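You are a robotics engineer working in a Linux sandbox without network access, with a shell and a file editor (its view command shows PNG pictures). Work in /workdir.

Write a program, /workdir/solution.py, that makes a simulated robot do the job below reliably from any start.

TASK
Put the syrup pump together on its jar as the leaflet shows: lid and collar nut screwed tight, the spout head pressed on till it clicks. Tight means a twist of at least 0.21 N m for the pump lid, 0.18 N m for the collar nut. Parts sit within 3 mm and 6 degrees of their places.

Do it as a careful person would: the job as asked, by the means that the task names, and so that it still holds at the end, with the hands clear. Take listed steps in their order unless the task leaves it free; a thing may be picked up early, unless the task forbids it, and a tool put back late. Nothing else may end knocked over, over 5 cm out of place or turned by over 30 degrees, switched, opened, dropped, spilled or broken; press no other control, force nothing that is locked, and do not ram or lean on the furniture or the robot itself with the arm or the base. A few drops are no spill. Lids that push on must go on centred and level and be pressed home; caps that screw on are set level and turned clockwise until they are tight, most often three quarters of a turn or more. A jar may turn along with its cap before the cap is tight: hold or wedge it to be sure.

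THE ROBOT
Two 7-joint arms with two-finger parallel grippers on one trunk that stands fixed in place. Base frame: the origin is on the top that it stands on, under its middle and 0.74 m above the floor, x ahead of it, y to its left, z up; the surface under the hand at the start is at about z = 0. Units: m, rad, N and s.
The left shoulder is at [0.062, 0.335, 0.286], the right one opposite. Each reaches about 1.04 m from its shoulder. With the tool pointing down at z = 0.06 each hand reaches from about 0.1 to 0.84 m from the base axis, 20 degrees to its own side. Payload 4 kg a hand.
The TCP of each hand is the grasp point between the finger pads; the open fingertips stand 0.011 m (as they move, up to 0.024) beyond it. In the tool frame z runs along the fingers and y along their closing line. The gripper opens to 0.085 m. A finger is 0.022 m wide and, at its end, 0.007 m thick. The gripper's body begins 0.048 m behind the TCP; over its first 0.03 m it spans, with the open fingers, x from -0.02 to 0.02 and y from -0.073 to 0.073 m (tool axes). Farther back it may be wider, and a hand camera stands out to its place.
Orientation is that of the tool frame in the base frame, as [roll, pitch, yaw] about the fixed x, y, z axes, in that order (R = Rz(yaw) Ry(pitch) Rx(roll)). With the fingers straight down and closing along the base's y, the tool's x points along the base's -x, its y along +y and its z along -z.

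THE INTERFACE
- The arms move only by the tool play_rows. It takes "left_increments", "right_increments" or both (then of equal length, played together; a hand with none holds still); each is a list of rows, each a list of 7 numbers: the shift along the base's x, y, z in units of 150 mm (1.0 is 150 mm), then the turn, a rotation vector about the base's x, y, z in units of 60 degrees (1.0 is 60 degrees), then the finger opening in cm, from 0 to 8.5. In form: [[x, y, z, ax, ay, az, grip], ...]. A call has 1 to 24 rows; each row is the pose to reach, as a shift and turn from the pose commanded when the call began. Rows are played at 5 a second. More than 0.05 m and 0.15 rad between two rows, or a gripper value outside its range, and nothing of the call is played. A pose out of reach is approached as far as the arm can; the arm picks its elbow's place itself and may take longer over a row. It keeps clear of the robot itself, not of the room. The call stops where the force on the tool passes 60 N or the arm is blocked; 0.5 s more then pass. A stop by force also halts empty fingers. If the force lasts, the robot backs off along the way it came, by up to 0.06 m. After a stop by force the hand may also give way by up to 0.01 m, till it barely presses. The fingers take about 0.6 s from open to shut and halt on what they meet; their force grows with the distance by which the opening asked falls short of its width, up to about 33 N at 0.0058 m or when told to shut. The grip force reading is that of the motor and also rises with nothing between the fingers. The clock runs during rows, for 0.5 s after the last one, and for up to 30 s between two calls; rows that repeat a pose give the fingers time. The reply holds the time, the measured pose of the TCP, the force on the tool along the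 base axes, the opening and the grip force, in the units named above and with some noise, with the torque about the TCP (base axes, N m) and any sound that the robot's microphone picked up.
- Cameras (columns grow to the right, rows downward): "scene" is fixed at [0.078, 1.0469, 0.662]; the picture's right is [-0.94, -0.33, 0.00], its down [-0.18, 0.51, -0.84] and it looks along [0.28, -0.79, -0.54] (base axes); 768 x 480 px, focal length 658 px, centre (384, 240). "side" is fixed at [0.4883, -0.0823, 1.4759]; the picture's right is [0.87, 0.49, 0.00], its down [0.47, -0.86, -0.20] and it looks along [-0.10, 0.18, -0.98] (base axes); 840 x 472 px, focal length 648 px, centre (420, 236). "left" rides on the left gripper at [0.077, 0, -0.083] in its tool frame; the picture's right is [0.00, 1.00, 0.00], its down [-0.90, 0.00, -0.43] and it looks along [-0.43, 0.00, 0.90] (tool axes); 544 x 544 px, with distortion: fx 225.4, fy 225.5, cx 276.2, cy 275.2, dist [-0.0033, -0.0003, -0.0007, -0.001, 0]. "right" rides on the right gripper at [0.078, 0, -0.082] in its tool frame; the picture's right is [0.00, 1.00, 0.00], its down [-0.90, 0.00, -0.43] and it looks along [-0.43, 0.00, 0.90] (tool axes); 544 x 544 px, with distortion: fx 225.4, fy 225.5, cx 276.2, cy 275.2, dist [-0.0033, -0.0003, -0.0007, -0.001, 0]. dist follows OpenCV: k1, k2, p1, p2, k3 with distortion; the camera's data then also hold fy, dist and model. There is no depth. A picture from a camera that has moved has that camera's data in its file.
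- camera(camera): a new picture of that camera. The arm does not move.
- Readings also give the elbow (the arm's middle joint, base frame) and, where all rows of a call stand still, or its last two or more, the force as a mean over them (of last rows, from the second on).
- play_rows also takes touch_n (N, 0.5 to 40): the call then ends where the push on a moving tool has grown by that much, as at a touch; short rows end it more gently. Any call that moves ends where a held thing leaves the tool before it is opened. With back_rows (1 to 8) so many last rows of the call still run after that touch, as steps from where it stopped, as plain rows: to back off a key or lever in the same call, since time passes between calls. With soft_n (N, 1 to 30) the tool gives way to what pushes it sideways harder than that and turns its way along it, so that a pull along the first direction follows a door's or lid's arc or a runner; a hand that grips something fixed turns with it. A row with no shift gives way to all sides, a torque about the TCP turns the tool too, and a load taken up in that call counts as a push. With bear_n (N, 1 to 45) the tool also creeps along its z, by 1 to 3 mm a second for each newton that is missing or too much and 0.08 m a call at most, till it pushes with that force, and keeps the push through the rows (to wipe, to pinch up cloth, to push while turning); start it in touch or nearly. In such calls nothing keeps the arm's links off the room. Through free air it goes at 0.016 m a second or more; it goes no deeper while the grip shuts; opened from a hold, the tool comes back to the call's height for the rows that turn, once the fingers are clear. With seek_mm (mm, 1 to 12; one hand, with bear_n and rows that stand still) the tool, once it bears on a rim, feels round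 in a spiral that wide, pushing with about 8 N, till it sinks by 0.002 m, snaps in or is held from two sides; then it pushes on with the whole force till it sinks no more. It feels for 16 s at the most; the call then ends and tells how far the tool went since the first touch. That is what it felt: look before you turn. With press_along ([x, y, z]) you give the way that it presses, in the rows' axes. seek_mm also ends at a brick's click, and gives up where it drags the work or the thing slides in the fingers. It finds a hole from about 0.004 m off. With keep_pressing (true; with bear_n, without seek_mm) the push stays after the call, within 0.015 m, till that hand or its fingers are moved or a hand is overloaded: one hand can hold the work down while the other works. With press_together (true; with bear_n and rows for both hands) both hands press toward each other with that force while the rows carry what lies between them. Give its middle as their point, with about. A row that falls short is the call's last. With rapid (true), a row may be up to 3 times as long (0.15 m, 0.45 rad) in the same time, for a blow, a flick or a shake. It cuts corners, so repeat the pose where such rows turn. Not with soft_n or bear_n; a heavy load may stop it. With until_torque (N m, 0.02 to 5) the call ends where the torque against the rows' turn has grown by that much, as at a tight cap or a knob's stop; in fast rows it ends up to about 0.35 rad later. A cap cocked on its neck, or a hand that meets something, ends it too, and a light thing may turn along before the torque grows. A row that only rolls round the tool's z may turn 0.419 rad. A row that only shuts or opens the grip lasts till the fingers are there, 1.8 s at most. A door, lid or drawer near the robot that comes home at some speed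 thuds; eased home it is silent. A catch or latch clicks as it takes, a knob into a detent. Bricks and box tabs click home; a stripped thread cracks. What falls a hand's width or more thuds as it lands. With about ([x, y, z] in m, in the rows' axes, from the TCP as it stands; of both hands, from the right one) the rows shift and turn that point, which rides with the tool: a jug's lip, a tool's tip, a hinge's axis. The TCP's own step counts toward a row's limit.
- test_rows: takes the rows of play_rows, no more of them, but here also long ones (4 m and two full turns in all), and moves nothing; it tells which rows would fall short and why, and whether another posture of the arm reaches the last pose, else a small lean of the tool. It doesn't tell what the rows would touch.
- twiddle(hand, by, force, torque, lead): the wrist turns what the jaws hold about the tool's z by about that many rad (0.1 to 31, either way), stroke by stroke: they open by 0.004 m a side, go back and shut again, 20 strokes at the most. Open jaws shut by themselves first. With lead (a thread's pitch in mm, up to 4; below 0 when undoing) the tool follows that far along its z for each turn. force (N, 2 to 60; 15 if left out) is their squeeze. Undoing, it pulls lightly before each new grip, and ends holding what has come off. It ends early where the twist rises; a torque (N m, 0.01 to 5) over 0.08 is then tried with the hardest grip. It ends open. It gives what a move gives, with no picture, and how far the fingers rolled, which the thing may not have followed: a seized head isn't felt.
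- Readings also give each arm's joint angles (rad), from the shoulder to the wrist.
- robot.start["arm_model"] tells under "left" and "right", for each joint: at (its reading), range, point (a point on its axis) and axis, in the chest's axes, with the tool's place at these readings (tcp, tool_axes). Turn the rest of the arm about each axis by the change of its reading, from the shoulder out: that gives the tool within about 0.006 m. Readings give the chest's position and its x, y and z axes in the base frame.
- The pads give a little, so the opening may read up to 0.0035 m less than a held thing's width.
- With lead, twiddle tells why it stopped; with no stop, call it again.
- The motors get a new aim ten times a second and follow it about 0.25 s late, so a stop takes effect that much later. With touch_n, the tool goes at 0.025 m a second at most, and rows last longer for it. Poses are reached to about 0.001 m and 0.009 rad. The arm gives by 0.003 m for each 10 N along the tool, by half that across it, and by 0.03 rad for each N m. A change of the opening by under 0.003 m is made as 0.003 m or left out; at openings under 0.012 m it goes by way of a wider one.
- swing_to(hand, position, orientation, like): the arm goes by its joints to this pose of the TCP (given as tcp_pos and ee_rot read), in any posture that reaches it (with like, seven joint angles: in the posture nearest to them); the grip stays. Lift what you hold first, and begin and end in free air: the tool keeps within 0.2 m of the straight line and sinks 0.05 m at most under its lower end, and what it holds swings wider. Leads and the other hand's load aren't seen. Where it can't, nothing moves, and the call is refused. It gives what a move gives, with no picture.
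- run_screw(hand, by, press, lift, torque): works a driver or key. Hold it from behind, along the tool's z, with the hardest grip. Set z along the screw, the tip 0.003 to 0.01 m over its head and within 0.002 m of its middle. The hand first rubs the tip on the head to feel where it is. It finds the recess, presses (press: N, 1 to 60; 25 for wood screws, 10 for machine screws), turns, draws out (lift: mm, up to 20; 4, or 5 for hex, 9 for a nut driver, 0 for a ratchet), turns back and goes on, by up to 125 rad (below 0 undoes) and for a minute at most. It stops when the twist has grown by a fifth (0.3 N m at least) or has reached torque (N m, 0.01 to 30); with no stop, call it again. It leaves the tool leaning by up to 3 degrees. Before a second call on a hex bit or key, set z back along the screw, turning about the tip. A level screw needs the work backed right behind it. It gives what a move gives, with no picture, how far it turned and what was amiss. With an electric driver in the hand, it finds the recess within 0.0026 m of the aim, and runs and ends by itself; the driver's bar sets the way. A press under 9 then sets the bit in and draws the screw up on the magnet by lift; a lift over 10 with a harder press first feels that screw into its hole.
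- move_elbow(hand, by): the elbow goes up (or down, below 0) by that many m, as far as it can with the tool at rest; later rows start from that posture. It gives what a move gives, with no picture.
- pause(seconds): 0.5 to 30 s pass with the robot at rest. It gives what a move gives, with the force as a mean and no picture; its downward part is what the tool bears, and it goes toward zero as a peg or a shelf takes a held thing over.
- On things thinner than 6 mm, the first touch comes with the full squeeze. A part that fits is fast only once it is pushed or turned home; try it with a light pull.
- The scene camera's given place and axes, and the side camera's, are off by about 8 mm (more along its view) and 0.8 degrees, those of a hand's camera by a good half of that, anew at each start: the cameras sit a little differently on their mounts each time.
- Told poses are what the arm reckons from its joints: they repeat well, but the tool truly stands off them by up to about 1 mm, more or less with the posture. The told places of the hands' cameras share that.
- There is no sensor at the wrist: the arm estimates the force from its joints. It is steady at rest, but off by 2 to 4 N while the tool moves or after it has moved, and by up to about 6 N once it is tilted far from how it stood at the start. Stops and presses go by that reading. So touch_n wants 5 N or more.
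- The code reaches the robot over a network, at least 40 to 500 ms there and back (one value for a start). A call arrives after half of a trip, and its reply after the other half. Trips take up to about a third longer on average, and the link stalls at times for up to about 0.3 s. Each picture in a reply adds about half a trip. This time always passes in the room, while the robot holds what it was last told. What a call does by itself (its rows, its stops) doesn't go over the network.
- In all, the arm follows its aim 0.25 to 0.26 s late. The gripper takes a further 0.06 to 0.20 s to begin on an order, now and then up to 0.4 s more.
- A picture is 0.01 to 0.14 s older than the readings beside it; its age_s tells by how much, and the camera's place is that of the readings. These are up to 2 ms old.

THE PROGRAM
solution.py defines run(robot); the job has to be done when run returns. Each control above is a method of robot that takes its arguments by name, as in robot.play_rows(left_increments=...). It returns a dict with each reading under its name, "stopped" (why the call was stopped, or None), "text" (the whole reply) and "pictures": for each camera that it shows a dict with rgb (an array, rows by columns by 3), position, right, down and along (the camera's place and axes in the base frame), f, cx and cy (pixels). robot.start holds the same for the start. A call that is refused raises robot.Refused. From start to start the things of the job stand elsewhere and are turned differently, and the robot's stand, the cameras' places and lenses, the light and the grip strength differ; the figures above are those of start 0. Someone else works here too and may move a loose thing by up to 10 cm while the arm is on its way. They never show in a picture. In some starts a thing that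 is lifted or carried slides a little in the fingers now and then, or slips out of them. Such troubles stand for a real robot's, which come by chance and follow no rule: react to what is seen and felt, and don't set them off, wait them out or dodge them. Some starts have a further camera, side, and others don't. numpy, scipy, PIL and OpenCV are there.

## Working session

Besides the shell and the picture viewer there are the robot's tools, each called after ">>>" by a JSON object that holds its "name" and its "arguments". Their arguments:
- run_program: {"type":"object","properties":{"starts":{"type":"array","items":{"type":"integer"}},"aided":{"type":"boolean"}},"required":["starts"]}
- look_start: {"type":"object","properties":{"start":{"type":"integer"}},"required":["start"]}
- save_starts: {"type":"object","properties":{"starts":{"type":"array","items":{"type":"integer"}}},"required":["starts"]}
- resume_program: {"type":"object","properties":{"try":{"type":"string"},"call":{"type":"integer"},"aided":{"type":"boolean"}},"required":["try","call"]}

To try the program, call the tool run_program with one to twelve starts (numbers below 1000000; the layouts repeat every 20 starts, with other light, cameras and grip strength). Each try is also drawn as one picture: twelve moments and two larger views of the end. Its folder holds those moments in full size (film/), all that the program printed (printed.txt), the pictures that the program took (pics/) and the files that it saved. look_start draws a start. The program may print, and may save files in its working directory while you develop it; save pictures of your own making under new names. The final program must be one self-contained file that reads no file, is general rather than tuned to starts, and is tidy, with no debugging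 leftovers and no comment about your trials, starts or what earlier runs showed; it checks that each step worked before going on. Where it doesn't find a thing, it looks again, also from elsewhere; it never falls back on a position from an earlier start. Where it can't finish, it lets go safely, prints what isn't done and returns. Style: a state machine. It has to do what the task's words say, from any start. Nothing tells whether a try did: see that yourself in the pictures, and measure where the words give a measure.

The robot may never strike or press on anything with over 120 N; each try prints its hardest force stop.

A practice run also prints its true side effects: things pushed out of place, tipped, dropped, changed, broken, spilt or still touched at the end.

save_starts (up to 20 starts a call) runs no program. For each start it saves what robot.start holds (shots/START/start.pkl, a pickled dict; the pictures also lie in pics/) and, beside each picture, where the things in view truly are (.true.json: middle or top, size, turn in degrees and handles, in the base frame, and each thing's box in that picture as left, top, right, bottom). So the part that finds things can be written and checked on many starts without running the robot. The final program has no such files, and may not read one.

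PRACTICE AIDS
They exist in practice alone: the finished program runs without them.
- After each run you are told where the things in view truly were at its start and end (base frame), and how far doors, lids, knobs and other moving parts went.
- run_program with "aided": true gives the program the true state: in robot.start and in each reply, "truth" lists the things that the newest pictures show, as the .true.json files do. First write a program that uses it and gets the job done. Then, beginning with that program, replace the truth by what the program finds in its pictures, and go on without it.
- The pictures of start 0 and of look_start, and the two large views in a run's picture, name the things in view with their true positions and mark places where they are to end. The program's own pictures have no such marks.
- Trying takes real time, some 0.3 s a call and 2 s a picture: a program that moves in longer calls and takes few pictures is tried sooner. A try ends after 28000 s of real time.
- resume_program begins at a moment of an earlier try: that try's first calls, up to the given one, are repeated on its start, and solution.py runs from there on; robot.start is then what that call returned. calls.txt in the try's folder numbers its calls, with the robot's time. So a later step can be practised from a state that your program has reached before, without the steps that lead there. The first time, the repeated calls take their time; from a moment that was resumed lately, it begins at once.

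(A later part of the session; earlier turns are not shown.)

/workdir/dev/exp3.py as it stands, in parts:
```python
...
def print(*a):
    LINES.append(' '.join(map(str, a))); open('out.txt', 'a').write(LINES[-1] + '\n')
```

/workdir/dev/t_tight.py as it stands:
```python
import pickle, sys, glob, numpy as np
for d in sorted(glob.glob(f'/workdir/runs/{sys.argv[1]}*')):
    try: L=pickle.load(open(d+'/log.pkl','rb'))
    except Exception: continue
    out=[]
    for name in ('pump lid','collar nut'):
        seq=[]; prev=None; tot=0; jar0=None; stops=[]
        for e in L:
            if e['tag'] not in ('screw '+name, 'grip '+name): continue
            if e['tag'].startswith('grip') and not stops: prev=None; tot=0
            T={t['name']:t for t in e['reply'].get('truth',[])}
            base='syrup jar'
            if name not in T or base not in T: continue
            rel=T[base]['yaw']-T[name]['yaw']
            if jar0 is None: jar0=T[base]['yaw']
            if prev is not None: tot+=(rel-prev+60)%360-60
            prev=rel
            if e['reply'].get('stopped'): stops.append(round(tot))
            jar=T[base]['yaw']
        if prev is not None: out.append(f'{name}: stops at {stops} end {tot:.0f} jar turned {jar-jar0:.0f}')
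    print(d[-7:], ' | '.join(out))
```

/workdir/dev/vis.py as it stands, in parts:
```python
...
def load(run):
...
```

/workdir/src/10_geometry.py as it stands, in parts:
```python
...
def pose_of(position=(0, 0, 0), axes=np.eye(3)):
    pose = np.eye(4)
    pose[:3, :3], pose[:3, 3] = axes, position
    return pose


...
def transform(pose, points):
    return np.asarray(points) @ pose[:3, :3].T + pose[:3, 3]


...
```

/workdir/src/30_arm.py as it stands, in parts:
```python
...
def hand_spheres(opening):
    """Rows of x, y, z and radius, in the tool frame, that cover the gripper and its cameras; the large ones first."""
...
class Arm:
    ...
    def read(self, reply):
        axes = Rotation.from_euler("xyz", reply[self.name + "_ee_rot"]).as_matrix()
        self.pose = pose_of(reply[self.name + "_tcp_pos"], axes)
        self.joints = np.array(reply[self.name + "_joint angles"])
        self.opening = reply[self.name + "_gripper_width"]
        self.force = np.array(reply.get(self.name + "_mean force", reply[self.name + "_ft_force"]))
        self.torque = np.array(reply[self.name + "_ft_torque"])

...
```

```bash
cd /workdir && cat src/70_holds.py src/50_vision.py
```

```text
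# ----------------------------------------------------------------------------
# Choosing how to take a part and where to put it. A hold is a pose of the tool in the part's frame.
# ----------------------------------------------------------------------------

PLAY, AWKWARD = 0.010, 6.0
BACK_OFF = shift(z=-0.05)
SPINS = np.arange(24) * np.pi / 12
LEVEL_SPINS = np.add.outer((0, np.pi), (0, 0.15, -0.15, 0.3, -0.3)).ravel()
TILTS = np.arange(-11, 13) * np.pi / 12
# Where on the pads the part's axis is pinched: how far in from the tips, how far aside, and what that costs.
PAD_SPOTS = [(0.011, 0, 0), (0.008, 0, 0.1), (0.005, 0, 0.3), (0.008, 0.005, 0.4), (0.008, -0.005, 0.4),
             (0.0045, 0.0055, 0.9), (0.0045, -0.0055, 0.9)]

Hold = namedtuple("Hold", "cost pose width spin tilt")
Plan = namedtuple("Plan", "cost part arm hold target final")


def slant_of(tools):
    """How far the fingers point from straight down, and more where the camera hangs under them."""
    return np.arccos(np.clip(-tools[..., 2, 2], -1, 1)) + 0.4 * np.maximum(0, -tools[..., 2, 0])


class Chooser:
    """Weighs holds, arms and places against each other."""

    def __init__(self, planner):
        self.planner, self.world, self.arms = planner, planner.world, planner.rig.arms
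        self.shunned, self.staged = [], set()

    def holds(self, part, tilts=TILTS):
        """The holds by which the hand can take the part as it lies, the cheapest first."""
        pose, clearance, holds = self.world.poses[part], self.planner.hand_clearance, []
        spins = SPINS if abs(pose[2, 2]) > 0.9 else np.arctan2(pose[2, 1], pose[2, 0]) + LEVEL_SPINS
        spun = np.array([turn(z=spin) for spin in spins])
        for rank, (width, height) in enumerate(part.grips):
            tilted = np.array([shift(z=height) @ POINT_DOWN @ turn(y=tilt) for tilt in tilts])
            on_pads = np.array([shift(aside, 0, depth - tip_depth(width)) for depth, aside, _ in PAD_SPOTS])
            poses = (spun[:, None, None] @ tilted[:, None] @ on_pads).reshape(-1, 4, 4)
            spin, tilt, spot = np.unravel_index(np.arange(len(poses)), (len(spins), len(tilts), len(PAD_SPOTS)))
            tools = pose @ poses
            good = np.flatnonzero(tools[:, 2, 2] < -0.1)
            for opening, move in [(width + 0.003, np.eye(4)), *[(width + PLAY, shift(z=-back)) for back in (0, 0.012, 0.028, 0.05)]]:
                good = good[clearance(tools[good] @ move, opening) > 0.0007]
            good = good[clearance(shift(z=0.02) @ tools[good], width, skip=[part]) > 0.0007]
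            room = clearance(tools[good], width + PLAY, skip=[part, *self.world.stacked], top=False)
            costs = (0.4 * rank + np.array(PAD_SPOTS)[spot[good], 2] + 80 * np.maximum(0, 0.012 - room)
                     + slant_of(tools[good]) ** 2 + 4 * np.abs(tools[good, 2, 1]) * (len(spins) < len(SPINS)))
            holds += [Hold(cost, poses[i], width, spins[spin[i]], tilts[tilt[i]]) for cost, i in zip(costs, good)]
        return sorted(holds, key=score_of)

    def room_to_let_go(self, part, places, hold):
        """For each pose of the part the clearance of the hand that sets it there and opens."""
        tools = places @ hold.pose
        return np.min([self.planner.hand_clearance(tools @ shift(z=-back), hold.width + wider, skip=[part])
                       for back, wider in ((0, 0), (0, PLAY), (0.03, PLAY))], axis=0)

    def takers(self, part, holds):
        """The best few (cost, arm, hold) for each arm, no two of them turned alike."""
        distinct = list({(hold.spin, hold.tilt): hold for hold in reversed(holds)}.values())
        if not distinct:
            return
        tools = self.world.poses[part] @ np.array([hold.pose for hold in distinct])
        for arm in self.arms:
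            costs = (self.planner.ease(arm, tools @ BACK_OFF, tools) + [hold.cost for hold in distinct]
                     + 1.5 * length(tools[:, :3, 3] - arm.base))
            for other, tool in self.shunned:
                offset, rotation = gap(np.tile(tool, (len(tools), 1, 1)), tools)
                costs += (other is arm) * (length(offset) < 0.04) * (1 + 3 * np.exp(-length(rotation) ** 2 / 0.3))
            yield from ((costs[i], arm, distinct[i]) for i in np.argsort(costs)[:12] if np.isfinite(costs[i]))

    def best_target(self, part, arm, hold, start, targets, rise):
        """The cost and pose of the best of the targets for a part in that hold, or None."""
        tools = targets @ hold.pose
        good = np.flatnonzero(tools[:, 2, 2] < 0.2)
        room = self.room_to_let_go(part, targets[good], hold)
        good = good[room > 0.0007]
        if not len(good):
            return None
        tools = tools[good]
        crowd = self.planner.hand_clearance(tools, hold.width + PLAY, skip=[part, JAR, *self.world.stacked], top=False)
        costs = (self.planner.ease(arm, shift(z=rise) @ tools, tools @ BACK_OFF, tools) + slant_of(tools) ** 2 + 40 * np.maximum(0, 0.04 - crowd)
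                 + 0.1 * length(gap(np.tile(start, (len(tools), 1, 1)), tools)[1]) + length(tools[:, :3, 3] - arm.base))
        return (costs.min(), targets[good[np.argmin(costs)]]) if np.isfinite(costs.min()) else None

    def transfer(self, part, holds, targets_for, rise, final):
        """The best plan to take the part by one of the holds to one of the targets for that hold, or None."""
        usable, verdicts = [], {}
        for hold in holds:
            kind = hold.width, hold.tilt, *(turn(z=-hold.spin) @ hold.pose)[:3, 3].round(5)
            if kind not in verdicts:
                targets = targets_for(hold)[::5]
                targets = targets[(targets @ hold.pose)[:, 2, 2] < 0.2]
                verdicts[kind] = len(targets) and self.room_to_let_go(part, targets, hold).max() > 0.0007
            if verdicts[kind] or (part is SPOUT and final):
                usable.append(hold)
        plans = []
        for cost, arm, hold in self.takers(part, usable):
            best = self.best_target(part, arm, hold, self.world.poses[part] @ hold.pose, targets_for(hold), rise)
            if best:
                plans.append(Plan(cost + best[0], part, arm, hold, best[1], final))
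        return min(plans, key=score_of, default=None)

    def seats(self, part):
        """The poses in which the part may be let go on the pump."""
        place = self.world.poses[JAR] @ shift(z=part.release)
        return np.array([place @ turn(z=spin) for spin in ([0.0] if part is SPOUT else SPINS)])

    def free_spots(self, part):
        """A few roomy spots on the top that both arms reach well."""
        spots = top_grid([(0.22, -0.28), (min(0.6, self.world.top[1, 0] - 0.15), 0.3)], 0.02).reshape(-1, 3)
        room = np.min([self.world.distance(spots + UP * height, [part], top=False) for height in (0.005, 0.04)], axis=0)
        merit = np.where(room > part.reach + 0.012, room - 0.1 * length(spots - (0.4, 0, 0)), -np.inf)
        for _ in range(3):
            if np.isfinite(merit.max()):
                yield spots[np.argmax(merit)]
                merit[length(spots - spots[np.argmax(merit)]) < 0.1] = -np.inf

    def resting_places(self, part, standing):
        """A function that gives, for a hold, poses in which to set the part down: upright, or on its side."""
        attitudes = [rest for rest in part.rests if (rest[2, 2] > 0.99 if standing else abs(rest[2, 2]) < 0.7)]
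        if not standing:
            attitudes = [] if part is SPOUT else [rest @ turn(z=flip) for rest in attitudes for flip in (0, np.pi)]
        places = np.reshape([part.resting(turn(z=yaw) @ attitude, spot) for spot in self.free_spots(part)
                             for attitude in attitudes for yaw in SPINS[::2]], (-1, 4, 4))
        return lambda hold: places @ turn(z=-hold.spin)

    def staging(self, part, holds):
        """A plan to set the part down in the open, from where it is easier to take; or None."""
        return (self.transfer(part, holds, self.resting_places(part, True), 0.05, False)
                or self.transfer(part, holds, self.resting_places(part, False), 0.05, False))

    def to_build(self, part):
        """A plan that builds the part in; else one that moves it, or a neighbour in its way, into the open."""
        holds, seats = self.holds(part), self.seats(part)
        steepest = {SPOUT: 0.3, LID: 0.55, NUT: 0.55}.get(part, 1.7)
        plan = self.transfer(part, [hold for hold in holds if abs(hold.tilt) < steepest], lambda hold: seats,
                             self.world.pump().height + 0.03 - part.release, True)
        if plan and plan.cost > AWKWARD and part not in self.staged:
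            staging = self.staging(part, holds)
            plan = staging if staging and staging.cost < plan.cost - 2.5 else plan
        centre = transform(self.world.poses[part], part.centre)
        gaps = {other: length(transform(pose, other.cloud) - centre).min() for other, pose in self.world.poses.items()
                if other in STEPS and other not in (part, *self.world.stacked)}
        for other in [part, *sorted((other for other in gaps if gaps[other] < 0.09), key=gaps.get)]:
            plan = plan or self.staging(other, holds if other is part else self.holds(other))
        if plan is None:
            raise Setback(f"no hand can take the {part.name} as it lies")
        if not plan.final:
            self.staged.add(plan.part)
        return plan

    def to_drive(self, part):
        """A plan to take a part that sits on the pump from straight above, to screw or press it home."""
        seat = self.world.poses[JAR] @ shift(z=part.seat)
        holds = [hold for hold in self.holds(part, [0.0]) if hold.width == part.grips[0, 0] and length(hold.pose[:2, 3]) < 0.001
                 and self.room_to_let_go(part, seat[None], hold)[0] > 0.0015]
        cost, arm, hold = min(self.takers(part, holds), key=score_of, default=(None, None, None))
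        if arm is None:
            raise Setback(f"no hand can reach the {part.name} from above")
        return Plan(cost, part, arm, hold, None, True)

    def to_set_down(self, plan, inside):
        """The plan changed to set the held part down in the open, or None."""
        hold = plan.hold._replace(pose=inverse(inside))
        for standing in (True, False):
            best = self.best_target(plan.part, plan.arm, hold, plan.arm.aim, self.resting_places(plan.part, standing)(hold), 0.05)
            if best:
                return plan._replace(target=best[1], final=False)
        return None


# ----------------------------------------------------------------------------
# Vision: pictures of the hand cameras, and fitting the shapes' edges to them
# ----------------------------------------------------------------------------

SAMPLE_PIXELS = 2.5

# Each colour as ranges of blue against red, of green and of lightness, all counted from the wood of the top.
COLOURS = {"grey": [(0.1, 0.8), (-0.23, 0.14), (-9, 9)], "white": [(0.1, 0.8), (-0.23, 0.14), (-0.35, 9)],
           "black": [(-0.2, 0.8), (-0.23, 0.14), (-9, -0.3)], "blue": [(0.65, 9), (-0.4, 0.1), (-9, 9)],
           "green": [(0.2, 1.2), (0.17, 9), (-9, 9)], "yellow": [(-9, -0.1), (0.08, 9), (-9, 9)],
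           "red": [(-9, -0.1), (-9, -0.17), (-9, 9)], "wood": [(-0.35, 0.28), (-0.2, 0.2), (-9, 9)]}

# Straight edges on one side of the open gripper, in the tool frame (mm); they show where the camera sits.
GRIPPER_EDGES = np.array([
    [(-11.15, 42.83, 4.72), (-11.11, 42.78, -24.91)], [(6.44, 41.85, 8.24), (-4.94, 42.76, 10.28)],
    [(10.73, 47.81, 7.09), (10.69, 42.67, 6.99)], [(7.03, 56.0, -8.29), (7.12, 56.0, -21.68)],
    [(16.9, 29.47, -50.05), (16.95, 20.81, -60.17)], [(17.2, 37.85, -58.52), (17.28, 28.26, -69.77)],
    [(9.99, 14.89, -49.3), (10.13, 8.21, -49.37)], [(9.98, 6.66, -49.63), (10.05, 0.97, -51.19)],
    [(12.64, 73.04, -44.02), (12.74, 71.23, -57.38)], [(-12.07, 61.77, -44.81), (-12.01, 59.25, -63.78)],
    [(6.89, 66.18, -33.71), (6.99, 61.11, -31.96)]])


def gripper_hulls(opening):
    """Convex bodies, in the tool frame, that cover the gripper as its own camera sees it."""
    half, tip = 500 * opening, 1000 * tip_depth(opening)
    pad = [(11, y, z) for y in (half, half + 7) for z in (tip - 3, tip - 38)] + [(7, half, tip), (7, half + 7, tip)]
    finger = [(7, y, z) for y in (half + 3, half + 14) for z in (tip - 6, tip - 50)]
    links = [(17, half + 1, tip - 43), (17, half + 9, tip - 39), (13, half + 27, tip - 45), (13, half + 32, tip - 50),
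             (13, 72, -90), (17, 6.5, -77), (-17, 6.5, -77)]
    palm = [(10, 0, -49), (10, 17, -49), (18, 22, -60), (30, 30, -85), (30, 0, -85)]
    return [np.vstack([body, np.multiply(body, (-1, 1, 1))]) * (1, side, 1) / 1000
            for body in (pad, finger, links, palm) for side in (1, -1)]


def camera_pose(picture):
    axes = np.column_stack([picture[axis] for axis in ("right", "down", "along")])
    return pose_of(picture["position"], Rotation.from_matrix(axes).as_matrix())


class View:
    """A picture with its camera's pose and lens, and a mask of where the robot is not in the way."""

    def __init__(self, picture, pose):
        self.pose, self.eye = pose, pose[:3, 3]
        self.focal = np.array([picture["f"], picture.get("fy", picture["f"])])
        self.centre = np.array([picture["cx"], picture["cy"]])
        self.distortion = picture.get("dist", [0] * 5)
        self.tones = cv2.GaussianBlur(np.asarray(picture["rgb"], np.float32), (0, 0), 0.6)
        self.free = np.pad(np.ones(np.subtract(self.tones.shape[:2], 6), np.uint8), 3)
        self.wood, self.maps = np.zeros(3), {}

    def shades(self):
        """For each pixel how blue against red, how green and how light it is."""
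        return np.log(self.tones + 8) @ np.array([(-1, -0.5, 1 / 3), (0, 1, 1 / 3), (1, -0.5, 1 / 3)], np.float32)

    def tint(self, colour):
        """For each pixel how far it has that colour, from 0 to 1."""
        if colour not in self.maps:
            low, high = np.transpose(COLOURS[colour])
            shades = self.shades() - self.wood
            self.maps[colour] = np.clip(np.minimum(shades - low, high - shades) / (0.18, 0.1, 0.35), 0, 1).prod(axis=2).astype(np.float32)
        return self.maps[colour]

    def grain(self, blur):
        """For each pixel the way that edges run there, as a vector of twice their angle; it is short where they are faint."""
        if blur not in self.maps:
            across, down = (cv2.Scharr(self.tones, cv2.CV_32F, *order, scale=1 / 32) for order in ((1, 0), (0, 1)))
            tensor = np.stack([across ** 2 - down ** 2, 2 * across * down, across ** 2 + down ** 2], axis=2).sum(axis=3)
            tensor = cv2.GaussianBlur(tensor, (0, 0), blur)
            self.maps[blur] = (tensor[..., :2] / (tensor[..., 2:] + 80 / blur)).astype(np.float16)
        return self.maps[blur]

    def block(self, mask, hulls):
        """Clear the mask where the convex bodies show."""
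        for hull in hulls:
            if np.any((hull - self.eye) @ self.pose[:3, 2] > 0.01):
                corners = cv2.convexHull(np.clip(self.project(hull), -2e4, 2e4).round().astype(np.int32))
                cv2.fillConvexPoly(mask, corners, 0)
                cv2.polylines(mask, [corners], True, 0, 2)
        return mask

    def project(self, points):
        local = (points - self.eye) @ self.pose[:3, :3]
        x, y = np.moveaxis(local[..., :2] / np.maximum(local[..., 2:], 0.003), -1, 0)
        k1, k2, p1, p2, k3 = self.distortion
        r2 = x * x + y * y
        near = r2 < 5
        swell = 1 + near * (r2 * (k1 + r2 * (k2 + r2 * k3)) + 2 * p1 * y + 2 * p2 * x)
        return np.stack([x * swell + near * p2 * r2, y * swell + near * p1 * r2], axis=-1) * self.focal + self.centre

    def edges(self, shapes, pose, screens=()):
        """The shapes' edge points in sight: in the room, in the picture, and their normals in the picture."""
        eye = transform(inverse(pose), self.eye)
        spacing = SAMPLE_PIXELS * length(eye - shapes[0].skin.mean(axis=0)) / self.focal[0]
        points, tangents = joined([shape.edges(eye, spacing) for shape in shapes])
        for shape in shapes:
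            seen = ~shape.hides(points, eye)
            points, tangents = points[seen], tangents[seen]
        points, tangents = transform(pose, points), tangents @ pose[:3, :3].T
        pixels = self.project(points)
        along = unit(self.project(points + 1e-4 * tangents) - pixels)
        seen = self.sees(points, screens)
        return points[seen], pixels[seen], along[seen, ::-1] * (1, -1)

    def sees(self, points, screens=()):
        """Which points are in the picture and hidden neither by the robot nor by the screens: (thing, pose) pairs."""
        seen = (look_up(self.free, self.project(points)) > 0) & ((points - self.eye) @ self.pose[:3, 2] > 0.01)
        rays = unit(points - self.eye)
        for thing, pose in screens:
            near = np.flatnonzero(seen & (length(np.cross(rays, transform(pose, thing.centre) - self.eye)) < thing.reach))
            for shape in thing.shapes if len(near) else ():
                seen[near] &= ~shape.hides(transform(inverse(pose), points[near]), transform(inverse(pose), self.eye))
        return seen

    def nearest_edges(self, pixels, normals, reach):
        """How far along each normal the picture has its likeliest edge, and how much that edge counts."""
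        offsets = np.arange(-2 * reach - 2, 2 * reach + 3) / 2
        across = np.array([-1, 0, 1])[:, None, None] * normals[:, ::-1] * (1, -1)
        spots = ((pixels + across)[:, :, None] + offsets[:, None] * normals[:, None]).astype(np.float32)
        strips = cv2.remap(self.tones, spots.reshape(-1, len(offsets), 2), None, cv2.INTER_CUBIC).reshape(3, len(pixels), -1, 3)
        profile = strips.mean(axis=0)
        slope = length(profile[:, 2:] - profile[:, :-2])
        askew = length(strips[2] - strips[0])[:, 2:-2] / 2
        before, here, after = slope[:, :-2], slope[:, 1:-1], slope[:, 2:]
        worth = (here >= before) * (here > after) * here ** 2 / (here ** 2 + (2 * askew) ** 2 + 10 ** 2)
        best = np.arange(len(pixels)), np.argmax(worth * np.sqrt(here) * np.exp(-(offsets[2:-2] / reach) ** 2), axis=1)
        peak = (after - before)[best] / np.maximum(2 * here - before - after, 1e-6)[best] / 4
        return offsets[2:-2][best[1]] + np.clip(peak, -0.25, 0.25), worth[best]

    def sensitivity(self, points, normals):
        """Pixels that edge points move along their normals for each metre along the base axes."""
        return np.sum((self.project(points + 1e-5 * np.eye(3)[:, None]) - self.project(points)) * normals, axis=2).T / 1e-5


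def look_up(image, pixels):
    columns, rows = np.moveaxis(np.clip(np.rint(pixels), 0, np.subtract(image.shape[1::-1], 1)).astype(int), -1, 0)
    return image[rows, columns]


def freedom(shifts=(), turns=()):
    """The ways in which a fit may change a pose, each as long as it is likely: rows of shift and rotation vector."""
    return np.array([[*item, 0, 0, 0] for item in shifts] + [[0, 0, 0, *item] for item in turns])


def fit(shapes, pose, views, ways, pivot=None, screens=(), reaches=(4, 3, 2, 2)):
    """Move the shapes till their edges lie on the pictures'; gives the pose and the share of edges that match."""
    pivot = transform(pose, shapes[0].skin.mean(axis=0)) if pivot is None else pivot
    amounts, now, match = np.zeros(len(ways)), pose, 0.0
    for reach in reaches:
        pieces = []
        for view in views:
            points, pixels, normals = view.edges(shapes, now, screens)
            if len(points):
                pull = view.sensitivity(points, normals)
                pieces.append((np.hstack([pull, np.cross(points - pivot, pull)]) @ ways.T, *view.nearest_edges(pixels, normals, reach)))
        if not pieces:
            return pose, 0.0
        slopes, offsets, worth = joined(pieces)
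        step = np.zeros(len(ways))
        for tolerance in reach * np.array([0.6, 0.4, 0.3, 0.25, 0.25]):
            weights = worth / (1 + ((offsets - slopes @ step) / tolerance) ** 2) ** 2
            step = np.linalg.solve((slopes.T * weights) @ slopes + np.eye(len(ways)), slopes.T @ (weights * offsets) - amounts)
        amounts += step
        offset, rotation = np.split(amounts @ ways, 2)
        now = pose_of(pivot + offset) @ turn(*rotation) @ pose_of(-pivot) @ pose
        match = np.sum(worth * np.exp(-((offsets - slopes @ step) / 0.8) ** 2)) / (len(worth) + 10)
    return now, match


def find_mount(pictures, told):
    """Where the camera truly sits on the tool, from pictures of the open gripper; and how well they match."""
    views = [View(picture, told) for picture in pictures]
    shapes = [Lines(np.vstack([GRIPPER_EDGES, GRIPPER_EDGES * (1, -1, 1)]))]
    ways, pivot = freedom(0.005 * np.eye(3), 0.008 * np.eye(3)), told[:3, 3]
    guesses = [fit(shapes, pose_of(0.007 * np.subtract(offset, 1)), views[:2], ways, pivot, reaches=(20, 14, 9, 5, 3))
               for offset in np.ndindex(3, 3, 3)]
    pose, match = fit(shapes, max(guesses, key=lambda item: item[1])[0], views, ways, pivot, reaches=(3, 2, 2))
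    return inverse(pose) @ told, match
```

```bash
cd /workdir && export OMP_NUM_THREADS=1 && python3 dev/t_tight.py 014_ ; python3 dev/t_slips.py 013 014; cat dev/wrap.py dev/common.py; cat dev/vis.py | head -120
```

```text
start73 pump lid: stops at [535, 541] end 541 jar turned 1 | collar nut: stops at [1084, 1085] end 1085 jar turned 1
start74 pump lid: stops at [540, 539] end 539 jar turned -1 | collar nut: stops at [1080, 1083] end 1083 jar turned 1
start75 pump lid: stops at [540, 540] end 540 jar turned 0 | collar nut: stops at [1083, 1084] end 1084 jar turned 0
start76 pump lid: stops at [540, 540] end 540 jar turned 0 | collar nut: stops at [1083, 1084] end 1084 jar turned 0
start77 pump lid: stops at [540, 540] end 540 jar turned 0 | collar nut: stops at [1085, 1087] end 1087 jar turned 0
start78 pump lid: stops at [540, 540] end 540 jar turned 0 | collar nut: stops at [1084, 1085] end 1085 jar turned 0
start79 pump lid: stops at [540, 541] end 541 jar turned 0 | collar nut: stops at [1083, 1086] end 1086 jar turned 0
start80 pump lid: stops at [] end 0 jar turned 0
start81 pump lid: stops at [540, 540] end 540 jar turned 0 | collar nut: stops at [1084, 1085] end 1085 jar turned 0
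start82 pump lid: stops at [531, 539] end 539 jar turned 0 | collar nut: stops at [1084, 1085] end 1085 jar turned 0
start83 pump lid: stops at [539, 538] end 538 jar turned 0 | collar nut: stops at [1085, 1085] end 1085 jar turned 0
start91 pump lid: stops at [533, 540] end 540 jar turned 0 | collar nut: stops at [1085, 1085] end 1085 jar turned 0
013_start63 align pump plunger stopped in row 9 ( of 11 t since grip 3.7 grip at [ 0.168 -0.013  0.099] from [ 0.168 -0.013  0.119] stop [ 0.324 -0.091  0.266] ends ([0.167, -0.241, 0.008], 94)
013_start63 align pump plunger stopped in row 7 ( of 24 t since grip 3.3 grip at [ 0.149 -0.204  0.031] from [ 0.15  -0.204  0.052] stop [ 0.189 -0.179  0.221] ends ([0.213, -0.253, 0.008], 94)
013_start70 align portion ring stopped in row 9 ( of 13 t since grip 3.7 grip at [ 0.269 -0.159  0.027] from [ 0.27  -0.159  0.047] stop [ 0.358 -0.048  0.255] ends ([0.362, -0.009, 0.012], 90)
013_start72 align pump lid stopped in row 1 ( of 17 t since grip 2.3 grip at [ 0.797 -0.138  0.036] from [ 0.797 -0.138  0.057] stop [ 0.798 -0.138  0.069] ends ([0.831, -0.129, 0.022], 0)
014_start73 align spout head stopped in row 6 ( of 6 t since grip 30.0 grip at [0.679 0.171 0.027] from [0.534 0.024 0.253] stop [0.534 0.204 0.281] ends ([1.007, 0.154, 0.013], 180)
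014_start80 align pump lid stopped in row 24  of 24 t since grip 6.6 grip at [0.446 0.495 0.036] from [0.446 0.495 0.055] stop [0.732 0.33  0.327] ends ([0.751, 0.303, 0.062], 60)
014_start91 lift pump lid stopped in row 1 ( of 1 t since grip 1.4 grip at [0.365 0.279 0.036] from [0.365 0.279 0.036] stop [0.365 0.279 0.056] ends ([0.36, 0.277, 0.022], 0)

# ---- development wrapper
import builtins, traceback
np.set_printoptions(precision=1, suppress=True, linewidth=200)
STATES = 'survey search read_label choose approach grip lift set_down align insert press release screw check check_bore recover finish'.split()
MAX_SETBACKS = 4
def dev_job(robot):
    out = open('out.txt', 'w'); G = globals(); real_print = builtins.print
    def note(*a): real_print(*a, file=out, flush=True)
    def both(*a):
        note(*a)
        if not str(a[0]).startswith('   #'): real_print(*a)
    G['print'] = both; G['note'] = note
    spy = Spy(robot); job = Job(spy); job.spy = spy
    def truth(name):
        for t in spy.log[-1]['reply'].get('truth', []):
            if t['name'] == name: return truth_pose(t)
    def err(thing, T):
        U = truth(thing.name)
        if U is None or T is None: return 'no truth'
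        a = np.arccos(np.clip(abs(T[:3, 2] @ U[:3, 2]) if thing is BARREL else T[:3, 2] @ U[:3, 2], -1, 1)) if thing.round or thing is SPRING else length(gap(T, U)[1])
        c = UP * 0.0695 if thing is BARREL else thing.centre
        return f'err {(transform(T, c) - transform(U, c)) * 1000} {a / DEGREE * (thing is not BALL):.1f}deg'
    job.err = err; job.truth = truth
    E = job.eyes
    def patch(obj, name, after):
        f = obj[name] if isinstance(obj, dict) else getattr(obj, name)
        def g(*a, **k):
            r = f(*a, **k); after(r, *a, **k); return r
        obj.__setitem__(name, g) if isinstance(obj, dict) else setattr(obj, name, g)
    patch(E, 'refind', lambda r, th, *a, **k: spy.tag.startswith(('survey', 'search')) or note(f'      refind {th.name} {r[0]:.2f} {err(th, r[1])}'))
    patch(E, 'find_on_pump', lambda r, p, h, v: note(f'      on pump {p.name} {r[0]:.2f} off {(r[1][:3, 3] - UP * h) * 1000} lean {lean_of(r[1]) / DEGREE:.1f} yaw {yaw_of(r[1]) / DEGREE:.1f} {err(p, job.world.poses[JAR] @ r[1])}'))
    patch(G, 'fit_held', lambda r, p, v, i: note(f'      held {p.name} change {(transform(r, p.centre) - transform(i, p.centre)) * 1000} {length(gap(r, i)[1]) / DEGREE:.1f}deg {err(p, v.tool @ r)}'))
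    patch(E, 'is_there', lambda r, th, *a: r or note(f'      NOT THERE {th.name}'))
    patch(G, 'bore_contrast', lambda r, *a: note(f'      bore {r:.2f}'))
    def after_label(r, v, j):
        U = truth(JAR.name); note(f'      label {r if r is None else round(r / DEGREE + 90)} true {U is not None and round(yaw_of(U) / DEGREE)}')
    patch(G, 'label_bearing', after_label)
    def after_update(r, *a, **k):
        T = {}
        for e in spy.log[-60:]:
            if e['tag'] == spy.tag: T.update({t['name']: t for t in e['reply'].get('truth', [])})
        spy.log.append(dict(n=spy.n, call='note', tag=spy.tag, args={}, reply=dict(truth=list(T.values()))))
        note('      top', (job.world.top.ravel() * 100).round(), 'walls', job.world.walls)
        for th in THINGS: note('      ', th.name, job.world.poses[th][:3, 3] * 1000 if th in job.world.poses else 'MISSING', err(th, job.world.poses.get(th)))
    patch(E, 'update', after_update)
    def after_shoot(r, arm):
        spy.log[-1]['world'] = dict(poses={t.name: T for t, T in job.world.poses.items()}, stacked={t.name: T for t, T in job.world.stacked.items()}, inside=job.inside, top=job.world.top)
    patch(E, 'shoot', after_shoot)
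    patch(job, 'twist', lambda r, *a: note(f'      twist {a[0]:.2f} -> {r} total {job.turned[job.plan.part]:.2f}', spy.st(job.plan.arm)))
    patch(job, 'lower', lambda r, *a: note('      lower', spy.st(job.plan.arm), f'foot {1000 * job.foot_height():.1f}', err(job.plan.part, job.plan.arm.pose @ job.inside)))
    def wrapped(name, f):
        def g():
            if spy.last['clock'] > 1200: raise RuntimeError('dev time limit')
            spy.tag = f'{name} {job.part.name}'; t0 = time.process_time(); note(f'#{spy.n} t={spy.last["clock"]:.0f} {spy.tag}')
            r = f(); p = job.plan
            if name == 'choose' and p: note(f'      plan {p.arm.name} {p.part.name} cost {p.cost:.2f} tilt {p.hold.tilt / DEGREE:.0f} w {p.hold.width:.4f} final {p.final} cpu {time.process_time() - t0:.1f}')
            if name in ('grip', 'press'): note('      ', spy.st(p.arm))
            return r
        g.__name__ = name; return g
    for name in STATES: setattr(job, name, wrapped(name, getattr(job, name)))
    return job
def run(robot):
    job = dev_job(robot)
    try: job.run()
    except Exception: print(traceback.format_exc()[-1500:])
    finally: job.spy.save()


import pickle, time
PARTS = {p.name: p for p in THINGS}
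def truth_pose(t):
    part = PARTS.get(t['name']); yaw = t['yaw'] * DEGREE; tilt = t['tilt'] * DEGREE
    R = turn(z=yaw) @ turn(x=tilt) if t['name'] != 'valve ball' else np.eye(4)
    off = shift(z=-t['size'][2] / 2)
    if part is SPOUT: off = off @ shift(x=-0.032)
    return shift(*t['centre']) @ R @ off
STD = ('clock','_tcp_pos','_ee_rot','_ft_force','_ft_torque','_gripper_width','_grip_force','_joint angles','_elbow','chest','joints allow','mean force','stops so far','taken')
class Spy:
    """Wraps the robot: logs every call."""
    def __init__(s, robot, strip=False):
        s.robot = robot; s.Refused = robot.Refused; s.start = robot.start; s.log = []; s.n = 0; s.tag = ''; s.last = robot.start
        s.truth = {t['name']: t for t in robot.start.get('truth', [])}
        s.log.append(dict(n=0, call='start', tag='', args={}, reply=robot.start))
    def __getattr__(s, name):
        f = getattr(s.robot, name)
        def g(**kw):
            s.n += 1
            try: r = f(**kw)
            except s.Refused as e:
                print('   #%d refused %s %s' % (s.n, name, e)); raise
            if 'clock' in r: s.last = r
            if name == 'camera': s.truth.update({t['name']: t for t in r.get('truth', [])})
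            s.log.append(dict(n=s.n, call=name, tag=s.tag, args=kw, reply=r))
            ex = [l for l in r['text'].split('\n') if not any(k in l.split(':')[0] for k in STD)]
            if ex: print('   #%d %s: %s' % (s.n, name, ' | '.join(ex)))
            return r
        return g
    def st(s, arm):
        l = s.last; h = arm.name
        return f"#{s.n} t={l['clock']} p={l[h+'_tcp_pos']} yaw={l[h+'_ee_rot'][2]} q7={l[h+'_joint angles'][6]} F={l[h+'_ft_force']} T={l[h+'_ft_torque']} w={l[h+'_gripper_width']} g={l[h+'_grip_force']}"
    def save(s): pickle.dump(s.log, open('log.pkl', 'wb'))
"""Offline helpers: exec the sources, load logged pictures, draw overlays."""
import glob, pickle, sys, os, time
for _f in sorted(glob.glob('/workdir/src/*.py')): exec(compile(open(_f).read(), _f, 'exec'))
exec(open('/workdir/dev/common.py').read())
sys.path.insert(0, '/workdir/dev')
from show import pics, sheet, label
np.set_printoptions(precision=2, suppress=True, linewidth=170)
RUNS = sorted(os.path.basename(d) for d in glob.glob('/workdir/runs/009_*') + glob.glob('/workdir/runs/010_*'))
def tool_of(p):
    l, c = p['last'], p['cam']
    return pose_of(l[c + '_tcp_pos'], Rotation.from_euler('xyz', l[c + '_ee_rot']).as_matrix())
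def crop(view, centre, half, size=400, marks=(), text=''):
    k = size / (2 * half); c = np.array(centre, float)
    M = np.array([[k, 0, size / 2 - k * c[0]], [0, k, size / 2 - k * c[1]]])
    im = cv2.warpAffine(view.rgb, M, (size, size), flags=cv2.INTER_CUBIC)
    for px, col in marks:
        for q in px: cv2.circle(im, tuple(np.rint((np.clip(k * (q - c) + size / 2, -999, 9999)) * 16).astype(int).tolist()), 14, col, -1, cv2.LINE_AA, 4)
    return label(im, text)
def overlay(view, shapes, pose, size=400, text='', pad=1.25, screens=()):
    P, px, n = view.edges(shapes, pose, screens)
    h = view.project(transform(pose, np.vstack([x for s in shapes for x in s.hulls]))); lo, hi = np.clip(h.min(0), 0, 544), np.clip(h.max(0), 0, 544)
    return crop(view, (lo + hi) / 2, max(8, pad * (hi - lo).max() / 2), size, [(px, (0, 255, 255))], text)
MOUNT = pickle.load(open('/workdir/dev/mount.pkl', 'rb')); _TOLD = {}
def load(run):
    P = pics(run); st = pickle.load(open(f'/workdir/runs/{run}/log.pkl', 'rb'))[0]['reply']
    for c in ('left', 'right'):
        _TOLD[run, c] = inverse(tool_of(dict(last=st, cam=c))) @ camera_pose(st['pictures'][c])
        if (run, c) not in MOUNT:
            MOUNT[run, c] = find_mount([st['pictures'][c]] + [p['pic'] for p in P if p['cam'] == c and p['last'][c + '_gripper_width'] > 0.084][:4], _TOLD[run, c])[0]
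            pickle.dump(MOUNT, open('/workdir/dev/mount.pkl', 'wb'))
    for i, p in enumerate(P):
        p['run'], p['i'] = run, i; p['tool'] = camera_pose(p['pic']) @ inverse(_TOLD[run, p['cam']]); p['w'] = p['last'][p['cam'] + '_gripper_width']
        p['T'] = {t['name']: t for t in p['truth'] or []}
    return P
def view_of(p):
    v = View(p['pic'], p['tool'] @ MOUNT[p['run'], p['cam']]); v.tool = p['tool']; v.rgb = p['pic']['rgb']
    v.block(v.free, [transform(p['tool'], h) for h in gripper_hulls(p['w'])]); return v
def true_pose(p, name):
    T = truth_pose(p['T'][name])
    if name == 'pump barrel' and T[2, 2] < 0: T = T @ shift(z=0.139) @ turn(x=np.pi)
    return T
_WOOD = {}
def full_view(p, P):
    v = view_of(p); k = p['run'], p['cam']
    if k not in _WOOD: _WOOD[k] = wood_shade([view_of(q) for q in P if q['cam'] == p['cam'] and (q['tag'].startswith('survey') or q['tag'] == '')])
    v.wood = _WOOD[k]; return v
def error(thing, T, U):
    d = (transform(T, thing.centre) - transform(U, thing.centre)) * 1000
    a = np.arccos(np.clip(T[:3, 2] @ U[:3, 2], -1, 1)) / DEGREE if thing.round or thing is SPRING else length(gap(T, U)[1]) / DEGREE
    return np.r_[d, a]

class FakeRig:
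    def __init__(s, run):
        st = pickle.load(open(f'/workdir/runs/{run}/log.pkl', 'rb'))[0]['reply']
        s.robot = type('R', (), dict(start=st))(); s.arms = [Arm(n, st) for n in ('left', 'right')]
    def picture(s, arm): return s.p['pic']
def eyes_for(run):
    P = load(run); rig = FakeRig(run); world = World(rig.arms); eyes = Eyes(rig, world)
    for a in rig.arms: eyes.mounts[a] = MOUNT[run, a.name]
    def shot(p):
        for a in rig.arms: a.read(p['last'])
        rig.p = p; arm = rig.arms[p['cam'] == 'right']; return arm, eyes.shoot(arm)
    def look(p):
        arm, sh = shot(p); v = eyes.develop(arm, [sh])[0]; v.rgb = p['pic']['rgb']; return v
    for a in rig.arms: eyes.develop(a, [shot(p)[1] for p in P if p['cam'] == a.name and (p['tag'].startswith('survey') or p['tag'] == '')][:4])
    return P, eyes, look

def set_world(W, p):
    w = p['world']; W.poses = {PARTS[n]: T.copy() for n, T in w['poses'].items()}; W.stacked = {PARTS[n]: T for n, T in w['stacked'].items()}; W.top = w['top']
    if LEAFLET in W.poses and W.top is not None: W.place_wall()
def groups(P, prefix):
    out = []
    for p in P:
        if p['tag'].startswith(prefix):
            if out and out[-1][-1]['i'] == p['i'] - 1: out[-1].append(p)
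            else: out.append([p])
    return out
```

```bash
cd /workdir && cat dev/log.sh; grep -n "did not get hold" runs/014_start7{4,6}/out.txt; ls runs/014_start74
```

```text
#!/bin/bash
# usage: dev/log.sh run from to  (call numbers)
awk -v a=$2 -v b=$3 '/^#[0-9]/{n=substr($1,2)+0} n>=a && n<=b' /workdir/runs/$1/out.txt | grep -v "^       [a-z]" | sed 's/; the commanded pose.*//; s/the force on the tool changed by as much as was asked/TOUCH/; s/np.float64//g' | cut -c1-${4:-190}
runs/014_start74/out.txt:105:grip: the fingers did not get hold of the valve ball
runs/014_start76/out.txt:63:grip: the fingers did not get hold of the pump barrel
runs/014_start76/out.txt:86:grip: the fingers did not get hold of the pump barrel
calls.txt
film
film.png
log.pkl
out.txt
pics
printed.txt
solution.py
```

```bash
cd /workdir && export OMP_NUM_THREADS=1 && sed -n 92,108p runs/014_start74/out.txt | cut -c1-260; sed -n 50,110p runs/014_start76/out.txt | grep -v "^       [a-z]" | cut -c1-260
cat > dev/t_miss.py <<'EOF'
exec(open('/workdir/dev/vis.py').read())
np.set_printoptions(precision=4, suppress=True, linewidth=170)
for run in sys.argv[1:]:
    L = pickle.load(open(f'/workdir/runs/{run}/log.pkl','rb'))
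    for i,e in enumerate(L):
        if e['tag'].startswith('grip') and e['call']=='play_rows' and 'touch_n' in e['args']:
            h = 'left' if 'left_increments' in e['args'] else 'right'
            r = e['reply']; b = L[i-1]['reply']
            tool = pose_of(r[h+'_tcp_pos'], Rotation.from_euler('xyz', r[h+'_ee_rot']).as_matrix())
            S = hand_spheres(r[h+'_gripper_width']); low = (transform(tool,S[:,:3])[:,2]-S[:,3])
            print(run, e['n'], e['tag'], h, 'STOP' if r['stopped'] else '', 'lowest %.1f (%d)'%(1000*low.min(), low.argmin()), 'F', b[h+'_ft_force'], r[h+'_ft_force'], 'z', tool[:3,2].round(2), r[h+'_tcp_pos'])
EOF
python3 dev/t_miss.py 014_start74 014_start76
```

```text
#138 t=268 insert pump barrel
      lower #140 t=274.1 p=[0.1812, 0.0834, 0.1699] yaw=-2.887 q7=1.955 F=[-1.5, -0.2, 0.7] T=[0.07, 0.14, -0.04] w=0.0279 g=43.4 foot 52.1 err [ 0.5 -0.5 -0.4] 0.3deg
#140 t=274 release pump barrel
#143 t=277 check pump barrel
      refind syrup jar 1.06 err [-0.3 -0.5 -0.5] 0.0deg
      on pump pump barrel 1.05 off [ 0.9 -0.   0. ] lean 0.6 yaw -0.0 err [-0.2 -0.5 -0.4] 0.6deg
#145 t=278 choose valve ball
      plan left valve ball cost 2.19 tilt 0 w 0.0140 final True cpu 0.7
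#145 t=278 approach valve ball
      refind valve ball 1.18 err [-1.  -0.2 -0. ] 0.0deg
      refind valve ball 1.27 err [-1.  -0.1 -0. ] 0.0deg
#151 t=287 grip valve ball
   #153 play_rows: stopped in row 6 (left hand): the force on the tool changed by as much as was asked; the commanded pose now lies on the row's line, as far along as the tool got
grip: the fingers did not get hold of the valve ball
#156 t=293 recover valve ball
#156 t=293 survey valve ball
      top [ -9. -49.  79.  76.] walls [(array([ 1., -0.,  0.]), np.float64(0.7750000000000006))]
   #85 play_rows: stopped in row 3 (left hand): the torque grew by the amount asked; the commanded pose is now the measured one
      twist 0.50 -> True total 9.48 #85 t=160.7 p=[0.3719, 0.0165, 0.1407] yaw=-3.056 q7=1.717 F=[0.5, -2.0, 0.7] T=[0.05, -0.01, -0.31] w=0.0517 g=49.0
#85 t=161 release pump lid
#88 t=164 check pump lid
      refind syrup jar 1.11 err [ 0.3  0.5 -1. ] 0.0deg
      on pump pump lid 0.99 off [ 0.1 -0.  -0.1] lean 0.1 yaw 0.0 err [ 0.4  0.5 -1.1] 0.1deg
#90 t=165 choose pump barrel
      plan right pump barrel cost 4.88 tilt -75 w 0.0282 final True cpu 0.7
#90 t=165 approach pump barrel
      refind pump barrel 1.02 err [ 0.2  1.2 -0.2] 0.9deg
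      refind pump barrel 0.96 err [0.2 1.3 0.1] 0.9deg
#97 t=179 grip pump barrel
   #99 play_rows: stopped in row 6 (right hand): the force on the tool changed by as much as was asked; the commanded pose now lies on the row's line, as far along as the tool got
grip: the fingers did not get hold of the pump barrel
#102 t=185 recover pump barrel
#102 t=185 survey pump barrel
      top [ -9. -60.  79.  65.] walls [(array([ 1.,  0., -0.]), np.float64(0.7750000000000006))]
#130 t=240 choose pump barrel
      plan left pump barrel cost 5.06 tilt -75 w 0.0282 final True cpu 1.0
#130 t=240 approach pump barrel
      refind pump barrel 1.00 err [-0.8  0.9 -0.5] 0.8deg
      refind pump barrel 0.93 err [-0.8  1.  -0.1] 0.8deg
#137 t=251 grip pump barrel
   #139 play_rows: stopped in row 5 (left hand): the force on the tool changed by as much as was asked; the commanded pose now lies on the row's line, as far along as the tool got
grip: the fingers did not get hold of the pump barrel
#142 t=257 recover pump barrel
#142 t=257 survey pump barrel
      top [ -9. -60.  79.  65.] walls [(array([ 1.,  0., -0.]), np.float64(0.7750000000000006))]
#169 t=307 choose pump barrel
      plan right pump barrel cost 2.65 tilt 105 w 0.0282 final False cpu 2.2
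#169 t=307 approach pump barrel
      refind pump barrel 1.11 err [0.4 0.1 0. ] 1.3deg
      refind pump barrel 1.12 err [ 0.5 -0.9 -0.6] 1.2deg
#176 t=322 choose pump barrel
      plan right pump barrel cost 6.63 tilt 90 w 0.0282 final True cpu 0.7
#176 t=322 approach pump barrel
      refind pump barrel 1.02 err [-0.3 -0.7  0.7] 1.1deg
014_start74 68 grip pump lid left  lowest 16.2 (21) F [-0.1, -0.7, 2.2] [-0.6, -1.9, 1.9] z [-0.22  0.13 -0.97] [0.394, 0.3561, 0.0357]
014_start74 93 grip pump lid left  lowest 128.8 (21) F [-0.8, 1.0, -0.3] [-1.1, -0.1, 0.8] z [ 0. -0. -1.] [0.1702, 0.0803, 0.1472]
014_start74 128 grip pump barrel left  lowest 4.5 (30) F [-0.2, -0.1, -0.4] [-0.5, 1.8, 0.5] z [ 0.1  -0.44 -0.89] [0.4719, 0.0344, 0.0285]
014_start74 153 grip valve ball left STOP lowest 10.6 (30) F [-1.3, -1.4, 1.1] [-0.7, -3.1, 1.5] z [-0.  0. -1.] [0.1912, -0.0255, 0.0346]
014_start74 192 grip valve ball right  lowest 2.1 (29) F [0.8, 0.6, 1.7] [1.6, -2.2, 2.5] z [ 0.  0. -1.] [0.1909, -0.0253, 0.0262]
014_start74 217 grip pump spring right  lowest 23.3 (21) F [0.2, -0.2, 2.7] [0.1, 0.7, 0.5] z [-0.19 -0.18 -0.97] [0.2025, -0.1056, 0.0482]
014_start74 243 grip pump plunger left  lowest 75.0 (29) F [0.3, -1.7, 0.7] [0.3, -0.2, 1.2] z [ 0.  0. -1.] [0.4511, -0.0963, 0.0993]
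014_start74 268 grip guide bush right  lowest 12.3 (22) F [0.7, 0.5, 1.2] [0.8, 1.7, 0.8] z [-0.25 -0.07 -0.97] [0.277, -0.2139, 0.0373]
014_start74 294 grip collar nut left  lowest 9.9 (21) F [-0.6, -1.3, 0.8] [1.8, -2.4, 0.8] z [-0.43  0.25 -0.87] [0.2087, 0.2326, 0.0302]
014_start74 319 grip collar nut left  lowest 167.5 (22) F [-0.2, -1.1, 3.2] [0.5, -1.3, 1.8] z [-0. -0. -1.] [0.1699, 0.0805, 0.1861]
014_start74 373 grip portion ring left  lowest 3.2 (22) F [-0.1, 0.4, 1.4] [-0.3, -0.2, 1.1] z [ 0.  0. -1.] [0.4406, -0.2418, 0.0264]
014_start74 399 grip spout head left  lowest 3.7 (29) F [0.1, -0.2, 1.8] [-1.4, -0.7, 0.0] z [-0.21  0.14 -0.97] [0.303, 0.1466, 0.0262]
014_start74 431 grip spout head left  lowest 217.4 (22) F [0.2, 0.9, 1.0] [0.7, -0.2, 1.4] z [-0. -0. -1.] [0.1699, 0.0807, 0.2386]
014_start76 36 grip pump lid left  lowest 16.2 (22) F [0.9, -1.2, 0.0] [0.5, -0.8, 0.9] z [-0.26  0.   -0.97] [0.3391, 0.2306, 0.0358]
014_start76 59 grip pump lid left  lowest 129.1 (29) F [0.1, -1.2, 1.9] [-0.3, -0.9, 1.3] z [ 0. -0. -1.] [0.3722, 0.0168, 0.1472]
014_start76 99 grip pump barrel right STOP lowest 22.6 (22) F [-1.1, 0.6, 0.9] [-0.4, -1.7, 0.6] z [ 0.06 -0.18 -0.98] [0.4621, -0.061, 0.0463]
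014_start76 139 grip pump barrel left STOP lowest 23.3 (22) F [-0.7, -1.6, 1.7] [-0.8, -0.1, 3.2] z [ 0.07 -0.2  -0.98] [0.4614, -0.0613, 0.0471]
014_start76 184 grip pump barrel right  lowest 3.2 (21) F [0.3, 1.2, 1.3] [0.5, 1.5, -0.1] z [-0.3  -0.04 -0.95] [0.4628, -0.0542, 0.0321]
014_start76 210 grip valve ball right  lowest 2.1 (22) F [-0.5, 0.9, 0.1] [-0.3, 1.3, 0.8] z [-0.26  0.01 -0.97] [0.3673, -0.1535, 0.0273]
014_start76 235 grip pump spring right  lowest 22.2 (21) F [0.8, 3.0, 1.1] [-0.6, 1.6, 0.6] z [-0.47 -0.16 -0.87] [0.2093, -0.2006, 0.0469]
014_start76 259 grip pump plunger right  lowest 75.3 (29) F [0.1, 0.2, 0.6] [0.4, -0.1, 0.5] z [-0.  0. -1.] [0.4171, -0.2511, 0.0995]
014_start76 321 grip guide bush left  lowest 14.7 (29) F [0.2, -0.2, 1.4] [-0.4, -0.7, 1.2] z [-0.  0. -1.] [0.1404, 0.004, 0.0385]
014_start76 346 grip collar nut right  lowest 11.3 (22) F [-1.4, 2.1, 0.0] [-0.9, 2.3, 0.2] z [-0.23 -0.13 -0.97] [0.2291, -0.0819, 0.0312]
014_start76 371 grip collar nut left  lowest 166.6 (21) F [-0.5, -0.7, 0.2] [0.1, -1.0, 2.0] z [-0. -0. -1.] [0.3719, 0.0166, 0.1852]
014_start76 429 grip portion ring left  lowest 3.8 (21) F [0.2, 0.8, 0.7] [0.5, -1.2, 1.8] z [-0.  0. -1.] [0.5026, -0.0121, 0.0271]
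014_start76 460 grip spout head right  lowest 3.8 (29) F [-0.3, 0.9, 0.1] [-0.4, -1.0, 0.4] z [-0.13  0.22 -0.97] [0.1877, 0.3873, 0.0264]
014_start76 494 grip spout head left  lowest 217.8 (21) F [0.1, -0.2, 1.5] [0.2, -0.1, 1.1] z [ 0. -0. -1.] [0.3714, 0.0177, 0.2389]
```

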